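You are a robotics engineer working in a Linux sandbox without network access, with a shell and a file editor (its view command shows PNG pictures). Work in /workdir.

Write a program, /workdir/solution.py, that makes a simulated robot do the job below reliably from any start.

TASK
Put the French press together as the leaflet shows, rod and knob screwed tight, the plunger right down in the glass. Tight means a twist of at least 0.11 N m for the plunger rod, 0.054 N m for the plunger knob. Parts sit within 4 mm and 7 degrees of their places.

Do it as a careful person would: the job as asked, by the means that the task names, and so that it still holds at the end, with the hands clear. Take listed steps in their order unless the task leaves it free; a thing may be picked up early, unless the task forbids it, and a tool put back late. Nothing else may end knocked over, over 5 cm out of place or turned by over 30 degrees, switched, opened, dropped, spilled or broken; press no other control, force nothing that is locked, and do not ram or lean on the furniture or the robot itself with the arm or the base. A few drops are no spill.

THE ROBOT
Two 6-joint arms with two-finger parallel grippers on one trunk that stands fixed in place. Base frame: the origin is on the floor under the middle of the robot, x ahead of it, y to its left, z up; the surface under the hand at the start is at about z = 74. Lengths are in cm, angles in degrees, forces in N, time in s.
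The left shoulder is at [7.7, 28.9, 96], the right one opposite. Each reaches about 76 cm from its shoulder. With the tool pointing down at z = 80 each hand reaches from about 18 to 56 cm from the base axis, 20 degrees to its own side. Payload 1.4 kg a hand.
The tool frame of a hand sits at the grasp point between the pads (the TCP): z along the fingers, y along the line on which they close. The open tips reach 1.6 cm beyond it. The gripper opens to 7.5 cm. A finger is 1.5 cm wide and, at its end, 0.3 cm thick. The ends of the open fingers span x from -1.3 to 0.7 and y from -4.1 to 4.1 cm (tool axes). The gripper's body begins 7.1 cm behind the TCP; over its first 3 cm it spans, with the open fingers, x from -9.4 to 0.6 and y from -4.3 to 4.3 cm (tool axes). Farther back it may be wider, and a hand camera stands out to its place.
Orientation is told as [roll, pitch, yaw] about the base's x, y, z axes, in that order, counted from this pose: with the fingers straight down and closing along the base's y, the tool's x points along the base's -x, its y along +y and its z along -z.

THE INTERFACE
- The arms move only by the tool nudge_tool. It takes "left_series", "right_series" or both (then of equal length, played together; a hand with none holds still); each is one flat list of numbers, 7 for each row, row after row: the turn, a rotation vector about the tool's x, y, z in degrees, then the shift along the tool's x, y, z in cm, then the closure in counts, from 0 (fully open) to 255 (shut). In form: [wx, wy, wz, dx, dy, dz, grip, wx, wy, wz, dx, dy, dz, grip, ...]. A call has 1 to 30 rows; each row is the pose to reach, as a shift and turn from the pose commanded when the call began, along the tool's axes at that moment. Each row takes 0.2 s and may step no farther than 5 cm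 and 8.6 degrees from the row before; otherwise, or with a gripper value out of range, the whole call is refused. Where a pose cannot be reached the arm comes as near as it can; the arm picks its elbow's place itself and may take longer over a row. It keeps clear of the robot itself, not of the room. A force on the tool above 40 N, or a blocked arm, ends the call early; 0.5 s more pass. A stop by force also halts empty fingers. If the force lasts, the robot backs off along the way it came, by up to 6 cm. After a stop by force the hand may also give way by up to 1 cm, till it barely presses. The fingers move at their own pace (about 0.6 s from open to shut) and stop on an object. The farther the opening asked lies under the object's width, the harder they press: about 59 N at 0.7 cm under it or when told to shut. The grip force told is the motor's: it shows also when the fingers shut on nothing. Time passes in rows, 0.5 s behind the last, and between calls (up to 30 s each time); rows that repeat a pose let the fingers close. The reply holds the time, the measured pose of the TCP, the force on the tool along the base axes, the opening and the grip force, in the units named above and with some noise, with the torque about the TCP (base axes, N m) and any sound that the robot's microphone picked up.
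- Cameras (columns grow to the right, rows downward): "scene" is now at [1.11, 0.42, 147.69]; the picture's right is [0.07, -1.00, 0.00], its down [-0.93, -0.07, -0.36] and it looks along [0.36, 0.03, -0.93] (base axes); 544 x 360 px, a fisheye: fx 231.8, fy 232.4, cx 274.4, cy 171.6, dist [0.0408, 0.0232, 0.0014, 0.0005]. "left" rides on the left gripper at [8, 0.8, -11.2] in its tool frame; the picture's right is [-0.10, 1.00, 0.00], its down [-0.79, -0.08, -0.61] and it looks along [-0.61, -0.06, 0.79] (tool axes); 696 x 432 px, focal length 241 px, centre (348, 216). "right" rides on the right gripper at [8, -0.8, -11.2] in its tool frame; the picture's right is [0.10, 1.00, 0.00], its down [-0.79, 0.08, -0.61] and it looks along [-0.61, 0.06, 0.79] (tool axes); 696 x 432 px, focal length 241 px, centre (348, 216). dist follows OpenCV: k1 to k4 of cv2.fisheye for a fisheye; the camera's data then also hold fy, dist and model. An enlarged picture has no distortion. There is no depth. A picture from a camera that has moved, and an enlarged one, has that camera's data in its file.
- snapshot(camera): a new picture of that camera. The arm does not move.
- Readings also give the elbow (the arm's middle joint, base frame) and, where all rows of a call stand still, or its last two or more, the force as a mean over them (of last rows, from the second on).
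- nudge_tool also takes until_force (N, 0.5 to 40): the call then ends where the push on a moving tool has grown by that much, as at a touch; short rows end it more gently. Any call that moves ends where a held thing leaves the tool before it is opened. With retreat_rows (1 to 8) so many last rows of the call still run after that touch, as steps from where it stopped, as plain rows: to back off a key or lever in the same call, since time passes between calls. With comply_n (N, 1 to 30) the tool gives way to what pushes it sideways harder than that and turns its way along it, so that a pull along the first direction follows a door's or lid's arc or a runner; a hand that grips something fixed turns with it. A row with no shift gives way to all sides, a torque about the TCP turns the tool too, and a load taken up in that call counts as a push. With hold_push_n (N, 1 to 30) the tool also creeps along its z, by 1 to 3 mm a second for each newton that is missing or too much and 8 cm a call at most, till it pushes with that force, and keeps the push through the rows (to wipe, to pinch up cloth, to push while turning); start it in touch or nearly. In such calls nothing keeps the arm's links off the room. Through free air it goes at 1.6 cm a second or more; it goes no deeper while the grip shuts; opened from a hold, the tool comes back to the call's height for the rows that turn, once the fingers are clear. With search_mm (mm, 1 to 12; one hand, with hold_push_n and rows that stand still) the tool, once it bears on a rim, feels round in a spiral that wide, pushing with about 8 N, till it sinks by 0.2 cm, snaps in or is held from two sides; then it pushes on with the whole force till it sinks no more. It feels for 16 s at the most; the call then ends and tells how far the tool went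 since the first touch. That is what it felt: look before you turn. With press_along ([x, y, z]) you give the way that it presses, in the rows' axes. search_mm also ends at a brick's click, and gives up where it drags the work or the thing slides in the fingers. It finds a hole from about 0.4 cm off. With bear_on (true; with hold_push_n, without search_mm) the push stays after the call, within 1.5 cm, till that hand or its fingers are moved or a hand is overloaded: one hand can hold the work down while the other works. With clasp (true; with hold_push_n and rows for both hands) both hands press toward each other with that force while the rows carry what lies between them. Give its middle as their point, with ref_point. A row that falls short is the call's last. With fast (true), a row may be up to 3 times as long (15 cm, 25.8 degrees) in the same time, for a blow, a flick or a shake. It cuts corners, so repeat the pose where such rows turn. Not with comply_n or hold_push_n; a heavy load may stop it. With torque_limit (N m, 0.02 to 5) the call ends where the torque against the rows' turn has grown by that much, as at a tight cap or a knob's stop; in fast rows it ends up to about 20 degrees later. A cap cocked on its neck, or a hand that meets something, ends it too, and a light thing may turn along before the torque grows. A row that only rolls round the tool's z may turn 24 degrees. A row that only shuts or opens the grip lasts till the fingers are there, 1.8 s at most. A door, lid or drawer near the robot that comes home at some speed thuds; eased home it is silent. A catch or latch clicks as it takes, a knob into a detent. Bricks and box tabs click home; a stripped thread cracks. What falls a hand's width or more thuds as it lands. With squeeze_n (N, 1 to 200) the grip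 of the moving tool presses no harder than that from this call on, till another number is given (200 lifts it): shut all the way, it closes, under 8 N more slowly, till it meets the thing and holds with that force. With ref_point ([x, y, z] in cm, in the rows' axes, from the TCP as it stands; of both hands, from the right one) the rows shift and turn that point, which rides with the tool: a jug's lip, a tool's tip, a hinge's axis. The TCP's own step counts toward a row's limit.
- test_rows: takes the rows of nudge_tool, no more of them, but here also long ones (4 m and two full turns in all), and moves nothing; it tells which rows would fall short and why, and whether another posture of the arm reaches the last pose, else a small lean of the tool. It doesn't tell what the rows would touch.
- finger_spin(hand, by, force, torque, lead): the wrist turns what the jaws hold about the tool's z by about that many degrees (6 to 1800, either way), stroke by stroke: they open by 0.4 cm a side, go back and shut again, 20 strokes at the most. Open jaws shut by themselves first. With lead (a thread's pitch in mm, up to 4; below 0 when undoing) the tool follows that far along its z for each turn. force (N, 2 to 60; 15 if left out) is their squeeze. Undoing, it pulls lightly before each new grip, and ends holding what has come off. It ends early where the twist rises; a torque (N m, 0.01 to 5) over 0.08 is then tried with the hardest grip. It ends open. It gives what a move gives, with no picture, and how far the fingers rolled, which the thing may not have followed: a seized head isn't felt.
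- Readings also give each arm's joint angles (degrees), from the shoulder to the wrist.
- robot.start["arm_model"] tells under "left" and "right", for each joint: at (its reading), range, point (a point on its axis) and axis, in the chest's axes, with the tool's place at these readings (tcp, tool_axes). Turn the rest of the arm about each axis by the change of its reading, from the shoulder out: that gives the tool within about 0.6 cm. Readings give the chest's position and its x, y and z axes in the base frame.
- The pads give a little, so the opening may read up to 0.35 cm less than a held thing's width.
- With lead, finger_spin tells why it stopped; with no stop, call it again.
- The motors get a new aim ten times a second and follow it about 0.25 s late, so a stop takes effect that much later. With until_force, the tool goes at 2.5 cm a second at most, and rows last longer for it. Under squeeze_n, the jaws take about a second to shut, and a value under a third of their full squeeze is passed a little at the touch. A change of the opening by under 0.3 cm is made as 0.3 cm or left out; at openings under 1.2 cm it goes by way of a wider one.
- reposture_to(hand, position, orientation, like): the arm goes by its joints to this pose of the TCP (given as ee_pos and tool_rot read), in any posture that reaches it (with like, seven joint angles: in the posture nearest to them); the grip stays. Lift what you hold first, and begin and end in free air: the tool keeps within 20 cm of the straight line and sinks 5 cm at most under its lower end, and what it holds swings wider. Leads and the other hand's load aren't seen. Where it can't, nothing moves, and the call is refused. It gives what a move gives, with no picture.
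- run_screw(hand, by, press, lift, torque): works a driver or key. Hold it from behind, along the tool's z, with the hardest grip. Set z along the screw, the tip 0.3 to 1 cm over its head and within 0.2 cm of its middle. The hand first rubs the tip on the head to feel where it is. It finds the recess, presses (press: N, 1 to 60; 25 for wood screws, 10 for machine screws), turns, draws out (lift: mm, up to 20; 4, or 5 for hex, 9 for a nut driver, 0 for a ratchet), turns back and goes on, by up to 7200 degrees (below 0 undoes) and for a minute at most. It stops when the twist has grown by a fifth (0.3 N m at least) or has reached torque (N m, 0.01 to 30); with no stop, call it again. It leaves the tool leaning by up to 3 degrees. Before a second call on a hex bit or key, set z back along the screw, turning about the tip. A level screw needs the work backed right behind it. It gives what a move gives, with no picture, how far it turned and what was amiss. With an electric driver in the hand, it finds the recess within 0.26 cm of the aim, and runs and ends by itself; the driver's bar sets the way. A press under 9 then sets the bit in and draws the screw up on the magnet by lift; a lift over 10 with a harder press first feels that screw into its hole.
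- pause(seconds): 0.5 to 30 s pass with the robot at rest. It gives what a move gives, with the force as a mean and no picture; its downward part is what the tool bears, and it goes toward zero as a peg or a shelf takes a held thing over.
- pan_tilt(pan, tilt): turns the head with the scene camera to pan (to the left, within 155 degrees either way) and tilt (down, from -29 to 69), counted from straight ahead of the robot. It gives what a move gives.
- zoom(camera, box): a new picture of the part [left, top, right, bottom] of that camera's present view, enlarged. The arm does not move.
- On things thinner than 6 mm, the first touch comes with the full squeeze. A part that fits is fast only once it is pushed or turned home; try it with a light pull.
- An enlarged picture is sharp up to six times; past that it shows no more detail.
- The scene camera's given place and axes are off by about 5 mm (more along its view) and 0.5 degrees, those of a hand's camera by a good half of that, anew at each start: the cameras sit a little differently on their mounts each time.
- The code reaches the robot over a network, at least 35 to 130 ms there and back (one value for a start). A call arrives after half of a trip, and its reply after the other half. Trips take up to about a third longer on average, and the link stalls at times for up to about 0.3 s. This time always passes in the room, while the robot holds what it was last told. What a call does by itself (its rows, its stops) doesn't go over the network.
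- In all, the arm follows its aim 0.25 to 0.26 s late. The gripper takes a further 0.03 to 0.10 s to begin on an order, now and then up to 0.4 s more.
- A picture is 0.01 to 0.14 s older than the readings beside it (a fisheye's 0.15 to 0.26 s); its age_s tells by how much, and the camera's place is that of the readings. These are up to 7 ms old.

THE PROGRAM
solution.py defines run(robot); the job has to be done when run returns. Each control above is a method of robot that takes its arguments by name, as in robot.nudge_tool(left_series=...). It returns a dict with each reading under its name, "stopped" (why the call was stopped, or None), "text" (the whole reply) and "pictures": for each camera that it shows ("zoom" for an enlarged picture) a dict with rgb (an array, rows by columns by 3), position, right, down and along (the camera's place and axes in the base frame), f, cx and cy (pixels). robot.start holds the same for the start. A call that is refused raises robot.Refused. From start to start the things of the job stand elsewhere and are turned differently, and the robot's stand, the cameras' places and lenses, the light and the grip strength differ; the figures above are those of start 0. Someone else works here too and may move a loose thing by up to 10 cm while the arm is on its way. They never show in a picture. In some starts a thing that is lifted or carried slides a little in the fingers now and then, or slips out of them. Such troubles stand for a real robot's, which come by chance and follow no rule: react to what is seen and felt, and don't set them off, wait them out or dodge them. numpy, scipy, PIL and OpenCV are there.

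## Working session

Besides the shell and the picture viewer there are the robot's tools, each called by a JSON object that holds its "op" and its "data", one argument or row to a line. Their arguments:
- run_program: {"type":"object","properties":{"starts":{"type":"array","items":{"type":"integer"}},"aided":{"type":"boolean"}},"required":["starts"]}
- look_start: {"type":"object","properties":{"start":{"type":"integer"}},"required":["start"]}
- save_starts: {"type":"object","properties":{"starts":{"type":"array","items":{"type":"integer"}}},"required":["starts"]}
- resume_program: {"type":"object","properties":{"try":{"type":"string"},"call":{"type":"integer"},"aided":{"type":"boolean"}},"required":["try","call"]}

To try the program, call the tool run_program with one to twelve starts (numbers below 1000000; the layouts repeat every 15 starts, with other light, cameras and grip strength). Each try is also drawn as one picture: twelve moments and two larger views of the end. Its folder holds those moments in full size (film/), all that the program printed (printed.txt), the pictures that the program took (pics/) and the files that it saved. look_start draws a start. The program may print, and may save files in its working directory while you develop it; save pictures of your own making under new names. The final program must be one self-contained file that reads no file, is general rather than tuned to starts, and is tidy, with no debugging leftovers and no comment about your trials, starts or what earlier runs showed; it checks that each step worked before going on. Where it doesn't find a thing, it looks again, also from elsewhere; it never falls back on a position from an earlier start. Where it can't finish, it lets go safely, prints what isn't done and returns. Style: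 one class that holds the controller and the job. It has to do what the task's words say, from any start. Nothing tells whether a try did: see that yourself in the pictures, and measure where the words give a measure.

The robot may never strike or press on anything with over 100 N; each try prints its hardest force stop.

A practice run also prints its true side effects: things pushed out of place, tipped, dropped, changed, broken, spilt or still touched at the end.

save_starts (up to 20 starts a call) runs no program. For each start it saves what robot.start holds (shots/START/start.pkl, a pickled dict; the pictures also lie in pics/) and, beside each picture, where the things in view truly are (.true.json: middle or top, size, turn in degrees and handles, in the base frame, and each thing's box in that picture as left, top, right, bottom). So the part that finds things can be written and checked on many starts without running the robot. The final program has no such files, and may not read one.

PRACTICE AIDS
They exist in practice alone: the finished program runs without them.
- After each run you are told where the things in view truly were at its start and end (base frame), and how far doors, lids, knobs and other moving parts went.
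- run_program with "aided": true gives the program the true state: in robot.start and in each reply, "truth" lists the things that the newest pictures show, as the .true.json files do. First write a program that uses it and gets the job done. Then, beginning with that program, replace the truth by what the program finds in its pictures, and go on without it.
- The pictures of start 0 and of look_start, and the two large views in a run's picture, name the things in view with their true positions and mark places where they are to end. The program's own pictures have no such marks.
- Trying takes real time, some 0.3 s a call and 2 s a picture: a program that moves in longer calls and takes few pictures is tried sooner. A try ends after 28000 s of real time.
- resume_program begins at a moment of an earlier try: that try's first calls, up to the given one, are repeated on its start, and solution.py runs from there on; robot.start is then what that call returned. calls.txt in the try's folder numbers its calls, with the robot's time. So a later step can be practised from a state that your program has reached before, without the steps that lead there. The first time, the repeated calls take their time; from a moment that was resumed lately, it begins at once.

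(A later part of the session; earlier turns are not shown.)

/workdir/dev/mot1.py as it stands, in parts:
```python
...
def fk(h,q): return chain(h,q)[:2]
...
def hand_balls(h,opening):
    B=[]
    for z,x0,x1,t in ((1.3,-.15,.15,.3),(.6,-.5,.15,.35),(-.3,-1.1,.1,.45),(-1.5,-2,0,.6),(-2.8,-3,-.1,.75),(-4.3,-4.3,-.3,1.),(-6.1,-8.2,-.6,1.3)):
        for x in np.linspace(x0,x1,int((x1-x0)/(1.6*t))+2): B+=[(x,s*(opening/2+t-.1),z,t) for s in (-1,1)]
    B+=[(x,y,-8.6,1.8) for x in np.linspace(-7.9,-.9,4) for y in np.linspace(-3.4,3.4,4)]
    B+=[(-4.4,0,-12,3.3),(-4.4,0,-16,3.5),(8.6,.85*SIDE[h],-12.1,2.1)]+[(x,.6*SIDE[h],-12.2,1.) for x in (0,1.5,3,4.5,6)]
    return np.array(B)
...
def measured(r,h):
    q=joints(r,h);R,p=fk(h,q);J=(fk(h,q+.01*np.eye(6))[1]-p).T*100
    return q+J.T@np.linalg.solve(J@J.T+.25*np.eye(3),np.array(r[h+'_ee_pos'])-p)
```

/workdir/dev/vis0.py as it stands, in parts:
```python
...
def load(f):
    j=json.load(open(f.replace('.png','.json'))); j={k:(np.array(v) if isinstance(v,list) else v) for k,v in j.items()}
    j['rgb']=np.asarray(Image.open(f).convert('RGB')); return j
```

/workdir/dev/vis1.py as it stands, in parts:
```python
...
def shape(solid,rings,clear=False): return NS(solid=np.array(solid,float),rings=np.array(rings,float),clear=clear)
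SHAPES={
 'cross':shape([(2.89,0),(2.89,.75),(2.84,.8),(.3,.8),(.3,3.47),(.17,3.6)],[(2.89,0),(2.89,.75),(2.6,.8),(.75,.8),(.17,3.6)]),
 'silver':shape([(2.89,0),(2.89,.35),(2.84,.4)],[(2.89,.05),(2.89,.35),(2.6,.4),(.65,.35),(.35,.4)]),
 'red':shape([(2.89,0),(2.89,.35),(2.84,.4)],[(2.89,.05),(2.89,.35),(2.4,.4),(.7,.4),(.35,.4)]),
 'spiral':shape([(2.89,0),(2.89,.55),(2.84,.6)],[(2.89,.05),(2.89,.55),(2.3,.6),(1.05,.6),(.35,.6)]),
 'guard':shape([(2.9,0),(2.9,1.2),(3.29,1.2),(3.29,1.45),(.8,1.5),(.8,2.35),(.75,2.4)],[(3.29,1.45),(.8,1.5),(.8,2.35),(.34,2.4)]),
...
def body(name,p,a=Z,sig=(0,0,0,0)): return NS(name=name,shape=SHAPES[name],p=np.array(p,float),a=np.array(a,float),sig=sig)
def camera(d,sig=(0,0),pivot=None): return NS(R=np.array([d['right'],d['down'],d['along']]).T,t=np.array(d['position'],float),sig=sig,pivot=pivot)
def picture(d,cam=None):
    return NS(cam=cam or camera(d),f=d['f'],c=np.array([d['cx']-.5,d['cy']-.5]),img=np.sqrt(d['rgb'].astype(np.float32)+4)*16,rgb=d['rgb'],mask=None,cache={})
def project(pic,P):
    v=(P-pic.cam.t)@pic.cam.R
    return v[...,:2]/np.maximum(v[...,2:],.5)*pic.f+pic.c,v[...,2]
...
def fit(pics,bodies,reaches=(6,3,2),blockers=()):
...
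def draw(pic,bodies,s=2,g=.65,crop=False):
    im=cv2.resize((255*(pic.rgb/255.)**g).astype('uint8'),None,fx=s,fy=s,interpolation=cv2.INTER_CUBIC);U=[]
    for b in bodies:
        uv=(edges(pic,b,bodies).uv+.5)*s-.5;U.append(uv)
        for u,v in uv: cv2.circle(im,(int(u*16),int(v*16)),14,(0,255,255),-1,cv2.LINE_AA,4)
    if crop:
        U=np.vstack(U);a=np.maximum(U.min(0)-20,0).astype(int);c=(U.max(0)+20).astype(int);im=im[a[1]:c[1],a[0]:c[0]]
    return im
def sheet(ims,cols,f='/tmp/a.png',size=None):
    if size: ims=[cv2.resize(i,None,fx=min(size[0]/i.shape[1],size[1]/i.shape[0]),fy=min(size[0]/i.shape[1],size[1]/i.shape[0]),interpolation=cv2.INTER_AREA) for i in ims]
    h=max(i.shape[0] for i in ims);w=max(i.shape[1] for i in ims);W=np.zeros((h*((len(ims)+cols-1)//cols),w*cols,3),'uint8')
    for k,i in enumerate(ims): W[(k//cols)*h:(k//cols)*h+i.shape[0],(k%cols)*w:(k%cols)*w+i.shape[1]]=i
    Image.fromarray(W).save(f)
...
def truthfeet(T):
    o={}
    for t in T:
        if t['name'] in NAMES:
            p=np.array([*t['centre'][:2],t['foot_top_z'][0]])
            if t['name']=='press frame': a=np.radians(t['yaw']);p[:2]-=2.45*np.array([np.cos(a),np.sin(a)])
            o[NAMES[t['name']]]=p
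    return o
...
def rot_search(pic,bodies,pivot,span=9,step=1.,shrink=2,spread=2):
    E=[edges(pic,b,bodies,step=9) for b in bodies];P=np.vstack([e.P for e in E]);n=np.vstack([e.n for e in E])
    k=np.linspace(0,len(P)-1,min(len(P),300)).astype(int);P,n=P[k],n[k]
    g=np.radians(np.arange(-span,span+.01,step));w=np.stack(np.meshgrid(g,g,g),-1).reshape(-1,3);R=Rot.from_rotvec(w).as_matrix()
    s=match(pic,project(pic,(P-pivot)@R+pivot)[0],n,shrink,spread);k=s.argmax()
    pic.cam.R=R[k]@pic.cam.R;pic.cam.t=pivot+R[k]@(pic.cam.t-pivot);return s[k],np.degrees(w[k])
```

```bash
cd /workdir/dev; cat > t2.py <<'E'
import time
for f in ('vis0','vis1','mot1'): exec(open(f+'.py').read())
SHAPES['frame']=shape([(3.55,0),(3.55,1.9),(0,1.9),(0,7.4),(3.55,7.4),(3.55,8.8)],[(3.55,0),(3.55,1.9),(3.55,7.4),(3.55,8.8),(3.35,8.8)])
SHAPES['glass']=shape([(3.25,0),(3.25,12.2)],[(3.25,12.2),(3.05,12.2),(3.2,.2)],True)
out=[];ims=[]
for run in ('011_start0','011_start4'):
  for i,(h,qc,dq,r,d,T) in enumerate(pickle.load(open(f'../runs/{run}/log.pkl','rb'))):
    q=measured(r,h);R,p=fk(h,q);F=truthfeet(T)
    pic=picture(d);c0=camera(d)
    if i%26==0: print(h,R.T@(c0.t-p),(R.T@c0.R).T.ravel())
    B=hand_balls(h,7.5)[:-8];uv,z=project(pic,p+B[:,:3]@R.T);m=np.zeros(pic.img.shape[:2],'uint8')
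    for (u,v),zz,rr in zip(uv,z,B[:,3]):
        if zz>2: cv2.circle(m,(int(u),int(v)),int(pic.f*(rr+.2)/zz),1,-1)
    pic.mask=m
    Bs=[body(n,F[n]) for n in F];t=time.time()
    s,w=rot_search(pic,Bs,p,9,1.5,2,3);s2,w2=rot_search(pic,Bs,p,3,.5,2,1)
    pic.cam.sig=(3,1);pic.cam.pivot=p
    fit([pic],Bs,(12,8,6,4,3,2))
    sc=np.average([b.score for b in Bs],weights=[b.count for b in Bs])
    dR=pic.cam.R@c0.R.T;Rt=dR@R;pt=pic.cam.t+dR@(p-c0.t)
    print(h,i,'%.2f %.2f %.2f'%(s,s2,sc),q.round(0),'rot(tool)',Rot.from_matrix(R.T@Rt).as_rotvec(degrees=True).round(1),'dp',(pt-p).round(2))
    out.append((run,h,q,qc,dq,R,p,Rt,pt,sc,pic.cam.cov))
    if i%26==3: im=draw(pic,Bs,1);im[m>0,0]+=30;ims.append(im)
pickle.dump(out,open('cal.pkl','wb'));sheet(ims,2)
E
python3 t2.py > /tmp/o.txt; awk 'NR<=54' /tmp/o.txt | tr -s ' '
```

```text
left [ 8.022 0.782 -11.084] [-0.096 0.995 -0. -0.787 -0.076 -0.612 -0.61 -0.059 0.791]
left 0 0.52 0.39 0.73 [ 27. 35. 72. 59. 63. -63.] rot(tool) [ 3.4 -0.1 5.9] dp [0.58 0.9 0.05]
left 1 0.48 0.37 0.69 [ 59. 23. 80. 66. 102. 15.] rot(tool) [0. 4.7 8.9] dp [ 0.86 1.73 -0.11]
left 2 0.48 0.33 0.69 [ 49. -13. 135. 35. 82. -35.] rot(tool) [3.4 2.3 7.5] dp [ 0.71 1.25 -0.37]
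left 3 0.49 0.43 0.72 [ 9. -3. 115. 74. 89. 66.] rot(tool) [-2.6 3.6 8. ] dp [-0.18 0.06 0.79]
left 4 0.50 0.40 0.76 [ 28. 33. 73. 55. 71. -62.] rot(tool) [3.7 0.2 6.4] dp [ 0.49 0.94 -0.08]
left 5 0.50 0.42 0.73 [ 0. 19. 92. 53. 63. -49.] rot(tool) [3.7 0.5 5.9] dp [ 0.21 -0.02 0.04]
left 6 0.39 0.30 0.68 [ 45. -3. 129. 53. 114. 90.] rot(tool) [-4.5 1.9 9.5] dp [-0.2 1.28 0.15]
left 7 0.52 0.43 0.74 [ 19. 31. 65. 68. 80. -12.] rot(tool) [2.3 3. 7.2] dp [-0.1 0.75 0.08]
left 8 0.41 0.28 0.71 [ 47. 44. 66. 48. 102. 29.] rot(tool) [-1.2 4.6 8.9] dp [ 0.54 1.85 -0.52]
left 9 0.48 0.42 0.72 [ 11. 13. 95. 62. 85. -16.] rot(tool) [2.5 3.2 7.4] dp [0.02 0.3 0.29]
left 10 0.34 0.23 0.63 [59. 35. 85. 58. 92. 22.] rot(tool) [-0.6 4.7 7.9] dp [1.11 1.81 0.16]
left 11 0.53 0.43 0.71 [ 25. 21. 95. 54. 96. -13.] rot(tool) [2.7 3.7 8.4] dp [0.21 0.6 0.14]
left 12 0.43 0.40 0.72 [ -4. -22. 125. 58. 76. -30.] rot(tool) [3.4 2. 6.8] dp [ 0.09 -0.24 -0.02]
left 13 0.32 0.20 0.39 [ 46. 12. 145. -14. 115. 35.] rot(tool) [-6. 2.7 1.9] dp [ 0.03 0.05 -0.12]
left 14 0.39 0.29 0.69 [ 65. 12. 108. 37. 113. 38.] rot(tool) [-2.1 4.1 10. ] dp [ 0.81 2.05 -0.68]
left 15 0.50 0.42 0.74 [ 11. 17. 97. 40. 70. -29.] rot(tool) [3.2 2.2 6.4] dp [ 0.1 0.42 -0.21]
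left 16 0.49 0.39 0.70 [ 60. 31. 68. 71. 111. 86.] rot(tool) [-5.2 2.3 9.5] dp [ 0.52 1.77 -0.25]
left 17 0.45 0.34 0.68 [ 38. 9. 107. 57. 98. 37.] rot(tool) [-1.4 4. 8.5] dp [-0.02 1.22 0.13]
left 18 0.43 0.41 0.67 [41. 12. 92. 74. 96. -5.] rot(tool) [1.7 3.2 8. ] dp [0.39 1.23 0.27]
left 19 0.48 0.36 0.70 [ 55. 24. 90. 60. 102. 59.] rot(tool) [-3.7 3.6 8.7] dp [0.54 1.77 0.01]
left 20 0.44 0.32 0.68 [ 44. 2. 125. 40. 101. 66.] rot(tool) [-3.4 2.9 8.9] dp [-0.1 1.5 -0.28]
left 21 0.47 0.36 0.70 [ 45. 14. 107. 60. 99. 72.] rot(tool) [-3.5 2.7 8.4] dp [0.23 1.54 0.31]
left 22 0.39 0.27 0.53 [ 32. 19. 118. -0. 92. -8.] rot(tool) [0.5 5.2 7.8] dp [-0.23 0.65 -0.35]
left 23 0.56 0.44 0.74 [ 39. 20. 74. 71. 73. -25.] rot(tool) [2.3 2.7 6.5] dp [ 0.51 1.19 -0.15]
left 24 0.51 0.40 0.73 [30. 37. 74. 67. 93. 71.] rot(tool) [-3.6 3.3 8.3] dp [-0.26 0.98 0.47]
left 25 0.47 0.36 0.68 [ 49. 26. 87. 67. 88. -19.] rot(tool) [2.4 3.2 7.5] dp [0.94 1.28 0.23]
right [ 7.964 -0.76 -11.271] [ 0.097 0.995 -0.001 -0.787 0.077 -0.612 -0.609 0.06 0.791]
right 26 0.40 0.39 0.79 [ 21. -15. 131. 28. 101. 7.] rot(tool) [1.3 1.7 6. ] dp [ 0.37 -0.45 -0.46]
right 27 0.47 0.36 0.78 [ 21. 16. 109. 31. 62. -55.] rot(tool) [-1.1 2. 7.2] dp [-0.15 -0.08 -0.66]
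right 28 0.47 0.35 0.77 [-14. -12. 150. 21. 52. -52.] rot(tool) [-0.8 1.5 7.5] dp [ 0.07 0.37 -0.45]
right 29 0.44 0.41 0.80 [ 32. -18. 126. 42. 65. -45.] rot(tool) [-0.2 2.3 7.4] dp [-0.04 -0.52 -0.56]
right 30 0.54 0.40 0.74 [ 13. 22. 99. 53. 87. 108.] rot(tool) [ 1.1 -1.5 6.3] dp [ 0.17 -1.05 -0.72]
right 31 0.43 0.34 0.81 [ 52. 24. 81. 74. 116. 88.] rot(tool) [ 1.8 -1.4 5.7] dp [ 1.09 -1.1 -0.36]
right 32 0.39 0.39 0.79 [12. 31. 85. 49. 87. 15.] rot(tool) [1.6 1.7 6.4] dp [ 0.35 -0.29 -0.35]
right 33 0.44 0.37 0.80 [ 54. 7. 111. 54. 109. 65.] rot(tool) [ 2.4 -0.7 5.8] dp [ 1.02 -0.91 -0.48]
right 34 0.42 0.34 0.77 [ 30. -1. 134. 21. 102. 8.] rot(tool) [1.3 1.5 5.9] dp [ 0.31 -0.45 -0.48]
right 35 0.46 0.42 0.79 [ 3. 20. 87. 49. 74. -29.] rot(tool) [-0.1 2.3 7. ] dp [ 0.08 0.19 -0.42]
right 36 0.46 0.36 0.82 [ 51. 53. 40. 80. 104. 43.] rot(tool) [2.6 0.8 6. ] dp [ 1. -0.71 -0.53]
right 37 0.47 0.33 0.81 [ 57. 36. 65. 68. 107. 80.] rot(tool) [ 2.2 -1.3 5.7] dp [ 1.09 -1.08 -0.75]
right 38 0.43 0.40 0.79 [ 9. 25. 69. 70. 97. -9.] rot(tool) [0.6 2.2 6. ] dp [ 0.33 0.01 -0.32]
right 39 0.34 0.24 0.46 [ 45. 53. 57. 62. 111. 86.] rot(tool) [ 3.9 -8.1 7.9] dp [-0.04 -0.06 -0.29]
right 40 0.45 0.39 0.79 [ 37. -7. 126. 43. 100. 46.] rot(tool) [2.1 0.2 5.8] dp [ 0.64 -0.68 -0.49]
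right 41 0.42 0.27 0.77 [ 46. 2. 146. 1. 104. 37.] rot(tool) [2.1 0.6 5.8] dp [ 0.84 -0.89 -0.49]
right 42 0.51 0.41 0.81 [37. 40. 63. 79. 83. 62.] rot(tool) [ 2. -0.8 6.4] dp [ 0.71 -0.74 -0.68]
right 43 0.42 0.33 0.76 [ 12. 1. 136. 24. 71. -53.] rot(tool) [-0.8 1.9 6.9] dp [-0.19 -0.07 -0.49]
right 44 0.51 0.40 0.79 [46. 21. 73. 81. 91. 73.] rot(tool) [ 2.2 -1.1 6.5] dp [ 0.88 -0.92 -0.66]
right 45 0.46 0.37 0.77 [ 48. 0. 127. 34. 101. 38.] rot(tool) [2.3 0.6 6.1] dp [ 0.79 -0.8 -0.5 ]
right 46 0.53 0.43 0.78 [ 11. 6. 96. 79. 78. -77.] rot(tool) [-1.1 1.5 6.6] dp [-0.32 -0.17 -0.15]
right 47 0.50 0.42 0.81 [ 43. 14. 100. 39. 70. -40.] rot(tool) [0.1 2.8 7.2] dp [-0.01 -0.52 -0.7 ]
right 48 0.46 0.36 0.81 [ 40. 15. 117. 14. 61. -47.] rot(tool) [-0.3 2.5 7.3] dp [-0.18 -0.46 -0.73]
right 49 0.50 0.44 0.84 [41. 32. 68. 48. 99. 11.] rot(tool) [1.8 1.8 6. ] dp [ 0.5 -0.45 -0.69]
right 50 0.46 0.36 0.80 [-17. -17. 151. 39. 51. -90.] rot(tool) [-1.6 0.8 7.5] dp [-0.24 0.32 -0.44]
right 51 0.42 0.47 0.81 [56. 13. 83. 75. 82. -2.] rot(tool) [1.2 2.1 6.8] dp [ 0.6 -0.63 -0.39]
```

View /tmp/a.png

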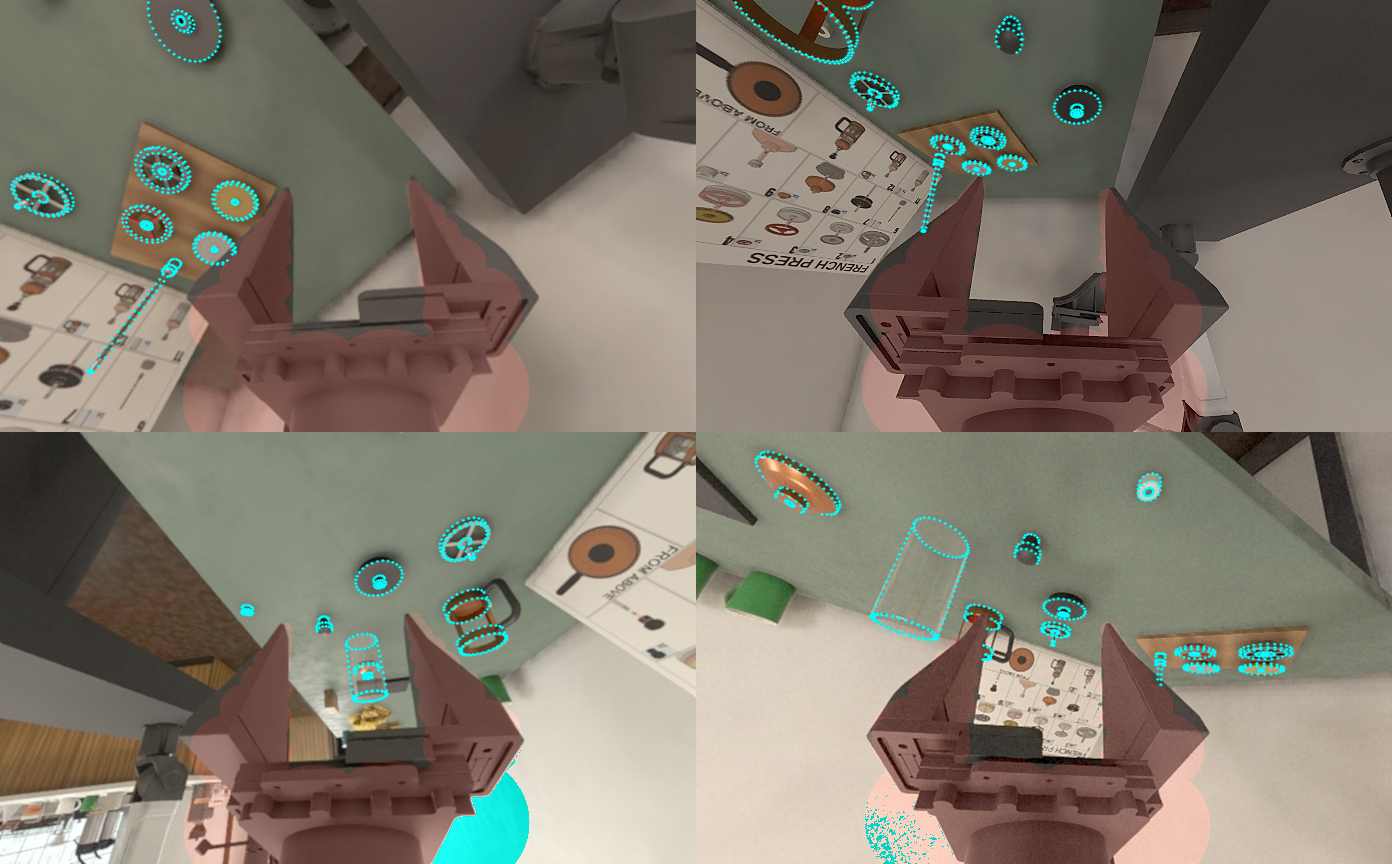

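```bash
cd /workdir; ls; ls dev runs; cat dev/vis0.py; cat dev/vis1.py
```

```text
dev
lay.py
pics
runs
shots
solution.py
start0
dev:
an3.py
cal.pkl
ex1.py
ex2.py
ex3.py
ex4.py
ex5.py
kin0.py
lib0.py
lib1.py
mont.py
mot1.py
pnp0.py
t.py
t1.py
t2.py
vis0.py
vis1.py

runs:
002_start1
003_start0
004_start0
005_start0
006_start0
007_start0
008_start0
008_start15
009_start1
010_start0
010_start3
010_start4
011_start0
011_start4
import numpy as np, cv2, json, pickle
from PIL import Image
from types import SimpleNamespace as NS
from scipy.spatial.transform import Rotation as Rot
np.set_printoptions(precision=3,suppress=True,linewidth=170)
def load(f):
    j=json.load(open(f.replace('.png','.json'))); j={k:(np.array(v) if isinstance(v,list) else v) for k,v in j.items()}
    j['rgb']=np.asarray(Image.open(f).convert('RGB')); return j
Z=np.array([0.,0,1])
def unit(v): return v/np.linalg.norm(v,axis=-1,keepdims=True)
def shape(solid,rings,clear=False): return NS(solid=np.array(solid,float),rings=np.array(rings,float),clear=clear)
SHAPES={
 'cross':shape([(2.89,0),(2.89,.75),(2.84,.8),(.3,.8),(.3,3.47),(.17,3.6)],[(2.89,0),(2.89,.75),(2.6,.8),(.75,.8),(.17,3.6)]),
 'silver':shape([(2.89,0),(2.89,.35),(2.84,.4)],[(2.89,.05),(2.89,.35),(2.6,.4),(.65,.35),(.35,.4)]),
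 'red':shape([(2.89,0),(2.89,.35),(2.84,.4)],[(2.89,.05),(2.89,.35),(2.4,.4),(.7,.4),(.35,.4)]),
 'spiral':shape([(2.89,0),(2.89,.55),(2.84,.6)],[(2.89,.05),(2.89,.55),(2.3,.6),(1.05,.6),(.35,.6)]),
 'guard':shape([(2.9,0),(2.9,1.2),(3.29,1.2),(3.29,1.45),(.8,1.5),(.8,2.35),(.75,2.4)],[(3.29,1.45),(.8,1.5),(.8,2.35),(.34,2.4)]),
 'lid':shape([(3.24,0),(3.24,.6),(2.4,1.5),(1.1,1.8),(1.1,2.65),(1.05,2.7)],[(3.24,0),(3.24,.6),(1.1,1.8),(1.1,2.65),(.34,2.7)]),
 'bush':shape([(.78,0),(.78,.85),(.73,.9)],[(.78,0),(.78,.85),(.34,.9)]),
 'knob':shape([(.85,0),(.85,1.4),(1.33,1.6),(1.33,2.4),(1.2,2.65),(.5,3)],[(.85,0),(1.33,1.6),(1.33,2.4)]),
 'rod':shape([(.8,0),(.8,2.15),(.3,2.5),(.3,16.57),(.17,16.7)],[(.8,0),(.8,1.4),(.8,2.15),(.17,16.7)]),
 'glass':shape([(3.3,0),(3.3,12.2)],[(3.3,12.2),(3.1,12.2),(3.2,.2)],True),
 'frame':shape([(3.65,0),(3.65,1.9),(0,1.9),(0,7.4),(3.65,7.4),(3.65,8.8)],[(3.65,0),(3.65,1.9),(3.65,7.4),(3.65,8.8),(3.45,8.8)]),
}
SHAPES['gold']=SHAPES['silver']
def body(name,p,a=Z,sig=(0,0,0,0)): return NS(name=name,shape=SHAPES[name],p=np.array(p,float),a=np.array(a,float),sig=sig)
def camera(d,sig=(0,0),pivot=None): return NS(R=np.array([d['right'],d['down'],d['along']]).T,t=np.array(d['position'],float),sig=sig,pivot=pivot)
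def picture(d,cam=None):
    return NS(cam=cam or camera(d),f=d['f'],c=np.array([d['cx']-.5,d['cy']-.5]),img=np.sqrt(d['rgb'].astype(np.float32)+4)*16,rgb=d['rgb'],mask=None,cache={})
def project(pic,P):
    v=(P-pic.cam.t)@pic.cam.R
    return v[...,:2]/np.maximum(v[...,2:],.5)*pic.f+pic.c,v[...,2]
def hidden(b,P,eye,margin):
    s=b.shape.solid;k=np.nonzero(np.diff(s[:,1])>1e-6)[0]
    r0,z0,r1,z1=s[k,0],s[k,1],s[k+1,0],s[k+1,1]
    o=P-b.p;d=unit(eye-P);oz=o@b.a;dz=d@b.a;dz=np.where(abs(dz)<1e-4,1e-4,dz)
    o=o-oz[:,None]*b.a;d=d-dz[:,None]*b.a;h=np.linalg.norm(d,axis=1)+1e-6
    oz,dz,h=oz[:,None],dz[:,None],h[:,None]
    ta,tb=(z0-oz)/dz,(z1-oz)/dz;lo=np.maximum(np.minimum(ta,tb),.04);hi=np.maximum(ta,tb)
    t0=-(o*d).sum(1)[:,None]/h**2;rho2=np.maximum((o*o).sum(1)[:,None]-(t0*h)**2,0)
    slope=(r1-r0)/(z1-z0);g=np.clip(slope*dz/h,-.9999,.9999)
    t=np.clip(t0+g*np.sqrt(rho2/(1-g*g))/h,lo,np.maximum(hi,lo))
    gap=np.sqrt(rho2+((t-t0)*h)**2)-(r0+slope*(oz+t*dz-z0))
    return ((hi>lo)&(gap<margin)).any(1)
def edges(pic,b,others=(),step=5):
    eye=pic.cam.t;o=eye-b.p;h=o@b.a;e1=o-h*b.a;d=np.linalg.norm(e1)+1e-6;e1=e1/d;e2=np.cross(b.a,e1)
    scale=pic.f/max((b.p+b.a*b.shape.solid[-1,1]/2-eye)@pic.cam.R[:,2],4)
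    P,N,I=[],[],[]
    for i,(r,z) in enumerate(b.shape.rings):
        n=int(np.clip(2*np.pi*r*scale/step,14,90));t=(np.arange(n)+.5)*2*np.pi/n
        u=np.cos(t)[:,None]*e1+np.sin(t)[:,None]*e2;p=b.p+z*b.a+r*u
        P.append(p);N.append(unit(np.cross(np.cross(b.a,u),eye-p)));I.append(np.full(n,i))
    for i,((r0,z0),(r1,z1)) in enumerate(zip(b.shape.solid,b.shape.solid[1:])):
        L=np.hypot(r1-r0,z1-z0)
        if z1-z0<.1 or r0==0: continue
        nr,nz=(z1-z0)/L,(r0-r1)/L;c=(r0-nz*(h-z0)/nr)/d
        n=int(min(L*scale*d/np.linalg.norm(o)/step,40))
        if abs(c)>.97 or n<1: continue
        k=((np.arange(n)+.5)/n)[:,None]
        for s in (-1,1):
            u=c*e1+s*np.sqrt(1-c*c)*e2
            P.append(b.p+(z0+k*(z1-z0))*b.a+(r0+k*(r1-r0))*u);N.append(np.tile(nr*u+nz*b.a,(n,1)));I.append(np.full(n,100+i))
    P,N,I=np.vstack(P),np.vstack(N),np.concatenate(I)
    uv,depth=project(pic,P);H,W=pic.img.shape[:2]
    ok=(depth>2)&(uv>2).all(1)&(uv<[W-3,H-3]).all(1)
    if not b.shape.clear: ok&=~hidden(b,P,eye,-.012)
    for x in others:
        if x is not b and not x.shape.clear: ok&=~hidden(x,P,eye,.02)
    if pic.mask is not None: ok[ok]=pic.mask[uv[ok,1].astype(int),uv[ok,0].astype(int)]==0
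    n2=(N@pic.cam.R)[:,:2];m=np.linalg.norm(n2,axis=1)
    return NS(P=P[ok],N=(N*(pic.f/depth/m)[:,None])[ok],uv=uv[ok],n=(n2/m[:,None])[ok],id=I[ok])
def blurred(pic,s):
    if s not in pic.cache:
        im=cv2.GaussianBlur(pic.img,(0,0),s);g=np.linalg.norm(im[::3,2::3]-im[::3,:-2:3],axis=2)/2
        pic.cache[s]=im,float(np.percentile(g,40))
    return pic.cache[s]
def peaks(pic,e,reach):
    blur=.8 if reach<=4 else 1.2 if reach<=8 else 2.
    im,noise=blurred(pic,blur);ds=max(.5,reach/12);s=np.arange(-reach-2*ds,reach+2.01*ds,ds)
    t=e.n[:,::-1]*[1,-1];prof=0
    for k in (-2,-1,0,1,2):
        xy=((e.uv+k*t*blur*1.2)[:,None]+s[None,:,None]*e.n[:,None]).astype(np.float32)
        prof=prof+cv2.remap(im,xy,None,cv2.INTER_CUBIC,borderMode=cv2.BORDER_REPLICATE)/5
    g=np.linalg.norm(prof[:,2:]-prof[:,:-2],axis=2)/(2*ds)
    a,b,c=g[:,:-2],g[:,1:-1],g[:,2:]
    pos=s[2:-2]+ds*np.clip(.5*(a-c)/np.minimum(a-2*b+c,-1e-6),-.5,.5)
    g0=2.5*noise+1.5/blur
    return pos,np.where((b>=a)&(b>c),b**2/(b**2+g0**2)*(.75+.25*b/(b+4*g0)),0)**2
def fit(pics,bodies,reaches=(6,3,2),blockers=()):
    cams=list({id(p.cam):p.cam for p in pics}.values());n=6*(len(bodies)+len(cams))
    sig=np.concatenate([[np.radians(b.sig[3])]*3+list(b.sig[:3]) for b in bodies]+[[np.radians(c.sig[0])]*3+[c.sig[1]]*3 for c in cams])+1e-6
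    total=np.zeros(n);everything=list(bodies)+list(blockers)
    for reach in reaches:
        J,S,Wt,own=[],[],[],[]
        for pic in pics:
            k=6*(len(bodies)+[id(c) for c in cams].index(id(pic.cam)));piv=pic.cam.t if pic.cam.pivot is None else pic.cam.pivot
            for i,b in enumerate(bodies):
                e=edges(pic,b,everything)
                if len(e.P)<3: continue
                s,w=peaks(pic,e,reach);j=np.zeros((len(s),n))
                j[:,6*i:6*i+3]=np.cross(e.P-b.p,e.N);j[:,6*i+3:6*i+6]=e.N
                j[:,k:k+3]=-np.cross(e.P-piv,e.N);j[:,k+3:k+6]=-e.N
                J.append(j);S.append(s);Wt.append(w);own.append(np.full(len(s),i))
        if not J:
            for b in bodies: b.score,b.count=0.,0
            return
        J,S,Wt,own=np.vstack(J),np.vstack(S),np.vstack(Wt),np.concatenate(own);x=np.zeros(n)
        for width in reach*np.array([.6,.6,.5,.5,.4,.4,.33,.33,.33]):
            k=Wt*np.exp(-.5*((S-(J@x)[:,None])/width)**2);tot=k.sum(1);w=tot/(tot+.25)/(2.5*width)**2
            A=J.T@(J*w[:,None])+np.diag(sig**-2.)
            x=np.linalg.solve(A,J.T@(w*(k*S).sum(1)/(tot+1e-9))-total/sig**2)
        total+=x;cov=np.linalg.inv(A)
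        hit=np.sqrt(Wt*np.exp(-((S-(J@x)[:,None])/1.5)**2)).max(1)
        for i,b in enumerate(bodies):
            b.a=Rot.from_rotvec(x[6*i:6*i+3]).apply(b.a);b.p=b.p+x[6*i+3:6*i+6]
            b.count=int((own==i).sum());b.score=float(hit[own==i].mean()) if b.count else 0.;b.cov=cov[6*i:6*i+6,6*i:6*i+6]
        for i,c in enumerate(cams,len(bodies)):
            R=Rot.from_rotvec(x[6*i:6*i+3]).as_matrix();piv=c.t if c.pivot is None else c.pivot
            c.t=piv+R@(c.t-piv)+x[6*i+3:6*i+6];c.R=R@c.R;c.cov=cov[6*i:6*i+6,6*i:6*i+6]
def oriented(pic,shrink,spread):
    key=(shrink,spread)
    if key not in pic.cache:
        im=cv2.GaussianBlur(pic.img,(0,0),.7*shrink+.2)[::shrink,::shrink]
        gx,gy=cv2.Sobel(im,cv2.CV_32F,1,0)/8,cv2.Sobel(im,cv2.CV_32F,0,1)/8
        xx,xy,yy=(gx*gx).sum(2),(gx*gy).sum(2),(gy*gy).sum(2);m=xx+yy
        g0=2.5*np.sqrt(np.percentile(m,40))+1.5;maps=[]
        near=cv2.dilate(m,np.ones((3,3)))
        for a in np.arange(8)*np.pi/8:
            c,s=np.cos(a),np.sin(a);g=c*c*xx+2*c*s*xy+s*s*yy
            r=((g/(m+1e-6))**4*g/(g+g0**2)*(m/(near+1e-6))).astype(np.float32)
            r=cv2.dilate(r,np.ones((2*spread+1,)*2));r=r-.6*cv2.blur(r,(6*spread+9,)*2)
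            r[[0,-1]]=0;r[:,[0,-1]]=0;maps.append(r)
        pic.cache[key]=np.array(maps)
    return pic.cache[key]
def match(pic,uv,n,shrink,spread):
    maps=oriented(pic,shrink,spread);o=np.round(np.arctan2(n[:,1],n[:,0])*8/np.pi).astype(int)%8
    u=np.clip((uv[...,0]/shrink+.5).astype(int),0,maps.shape[2]-1);v=np.clip((uv[...,1]/shrink+.5).astype(int),0,maps.shape[1]-1)
    return maps[o,v,u].mean(-1)
def shift_search(pic,b,px,shrink=2,depths=(0,)):
    best=None;p0=b.p.copy();mid=p0+b.a*b.shape.solid[-1,1]/2;ray=unit(mid-pic.cam.t)
    g=np.arange(-px,px+1,shrink);G=np.stack(np.meshgrid(g,g),-1).reshape(-1,2)
    for d in depths:
        b.p=p0+d*ray;e=edges(pic,b,step=8)
        if len(e.P)<5: continue
        s=match(pic,e.uv+G[:,None],e.n,shrink,1);k=s.argmax()
        if best is None or s[k]>best[0]: best=s[k],b.p+pic.cam.R[:,:2]@G[k]*((mid+d*ray-pic.cam.t)@pic.cam.R[:,2])/pic.f
    b.p=best[1] if best else p0
    return best[0] if best else 0
def draw(pic,bodies,s=2,g=.65,crop=False):
    im=cv2.resize((255*(pic.rgb/255.)**g).astype('uint8'),None,fx=s,fy=s,interpolation=cv2.INTER_CUBIC);U=[]
    for b in bodies:
        uv=(edges(pic,b,bodies).uv+.5)*s-.5;U.append(uv)
        for u,v in uv: cv2.circle(im,(int(u*16),int(v*16)),14,(0,255,255),-1,cv2.LINE_AA,4)
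    if crop:
        U=np.vstack(U);a=np.maximum(U.min(0)-20,0).astype(int);c=(U.max(0)+20).astype(int);im=im[a[1]:c[1],a[0]:c[0]]
    return im
def sheet(ims,cols,f='/tmp/a.png',size=None):
    if size: ims=[cv2.resize(i,None,fx=min(size[0]/i.shape[1],size[1]/i.shape[0]),fy=min(size[0]/i.shape[1],size[1]/i.shape[0]),interpolation=cv2.INTER_AREA) for i in ims]
    h=max(i.shape[0] for i in ims);w=max(i.shape[1] for i in ims);W=np.zeros((h*((len(ims)+cols-1)//cols),w*cols,3),'uint8')
    for k,i in enumerate(ims): W[(k//cols)*h:(k//cols)*h+i.shape[0],(k%cols)*w:(k%cols)*w+i.shape[1]]=i
    Image.fromarray(W).save(f)
NAMES={'cross plate':'cross','silver mesh':'silver','red spacer':'red','gold mesh':'gold','spiral plate':'spiral','splash guard':'guard','copper lid':'lid','guide bush':'bush','plunger rod':'rod','plunger knob':'knob','glass beaker':'glass','press frame':'frame'}
def truthfeet(T):
    o={}
    for t in T:
        if t['name'] in NAMES:
            p=np.array([*t['centre'][:2],t['foot_top_z'][0]])
            if t['name']=='press frame': a=np.radians(t['yaw']);p[:2]-=2.45*np.array([np.cos(a),np.sin(a)])
            o[NAMES[t['name']]]=p
    return o
def truth_of(s):
    import glob
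    return truthfeet([t for f in glob.glob(f'/workdir/shots/{s}/pics/*.true.json') for t in json.load(open(f))['things']])
def rot_search(pic,bodies,pivot,span=9,step=1.,shrink=2,spread=2):
    E=[edges(pic,b,bodies,step=9) for b in bodies];P=np.vstack([e.P for e in E]);n=np.vstack([e.n for e in E])
    k=np.linspace(0,len(P)-1,min(len(P),300)).astype(int);P,n=P[k],n[k]
    g=np.radians(np.arange(-span,span+.01,step));w=np.stack(np.meshgrid(g,g,g),-1).reshape(-1,3);R=Rot.from_rotvec(w).as_matrix()
    s=match(pic,project(pic,(P-pivot)@R+pivot)[0],n,shrink,spread);k=s.argmax()
    pic.cam.R=R[k]@pic.cam.R;pic.cam.t=pivot+R[k]@(pic.cam.t-pivot);return s[k],np.degrees(w[k])
```

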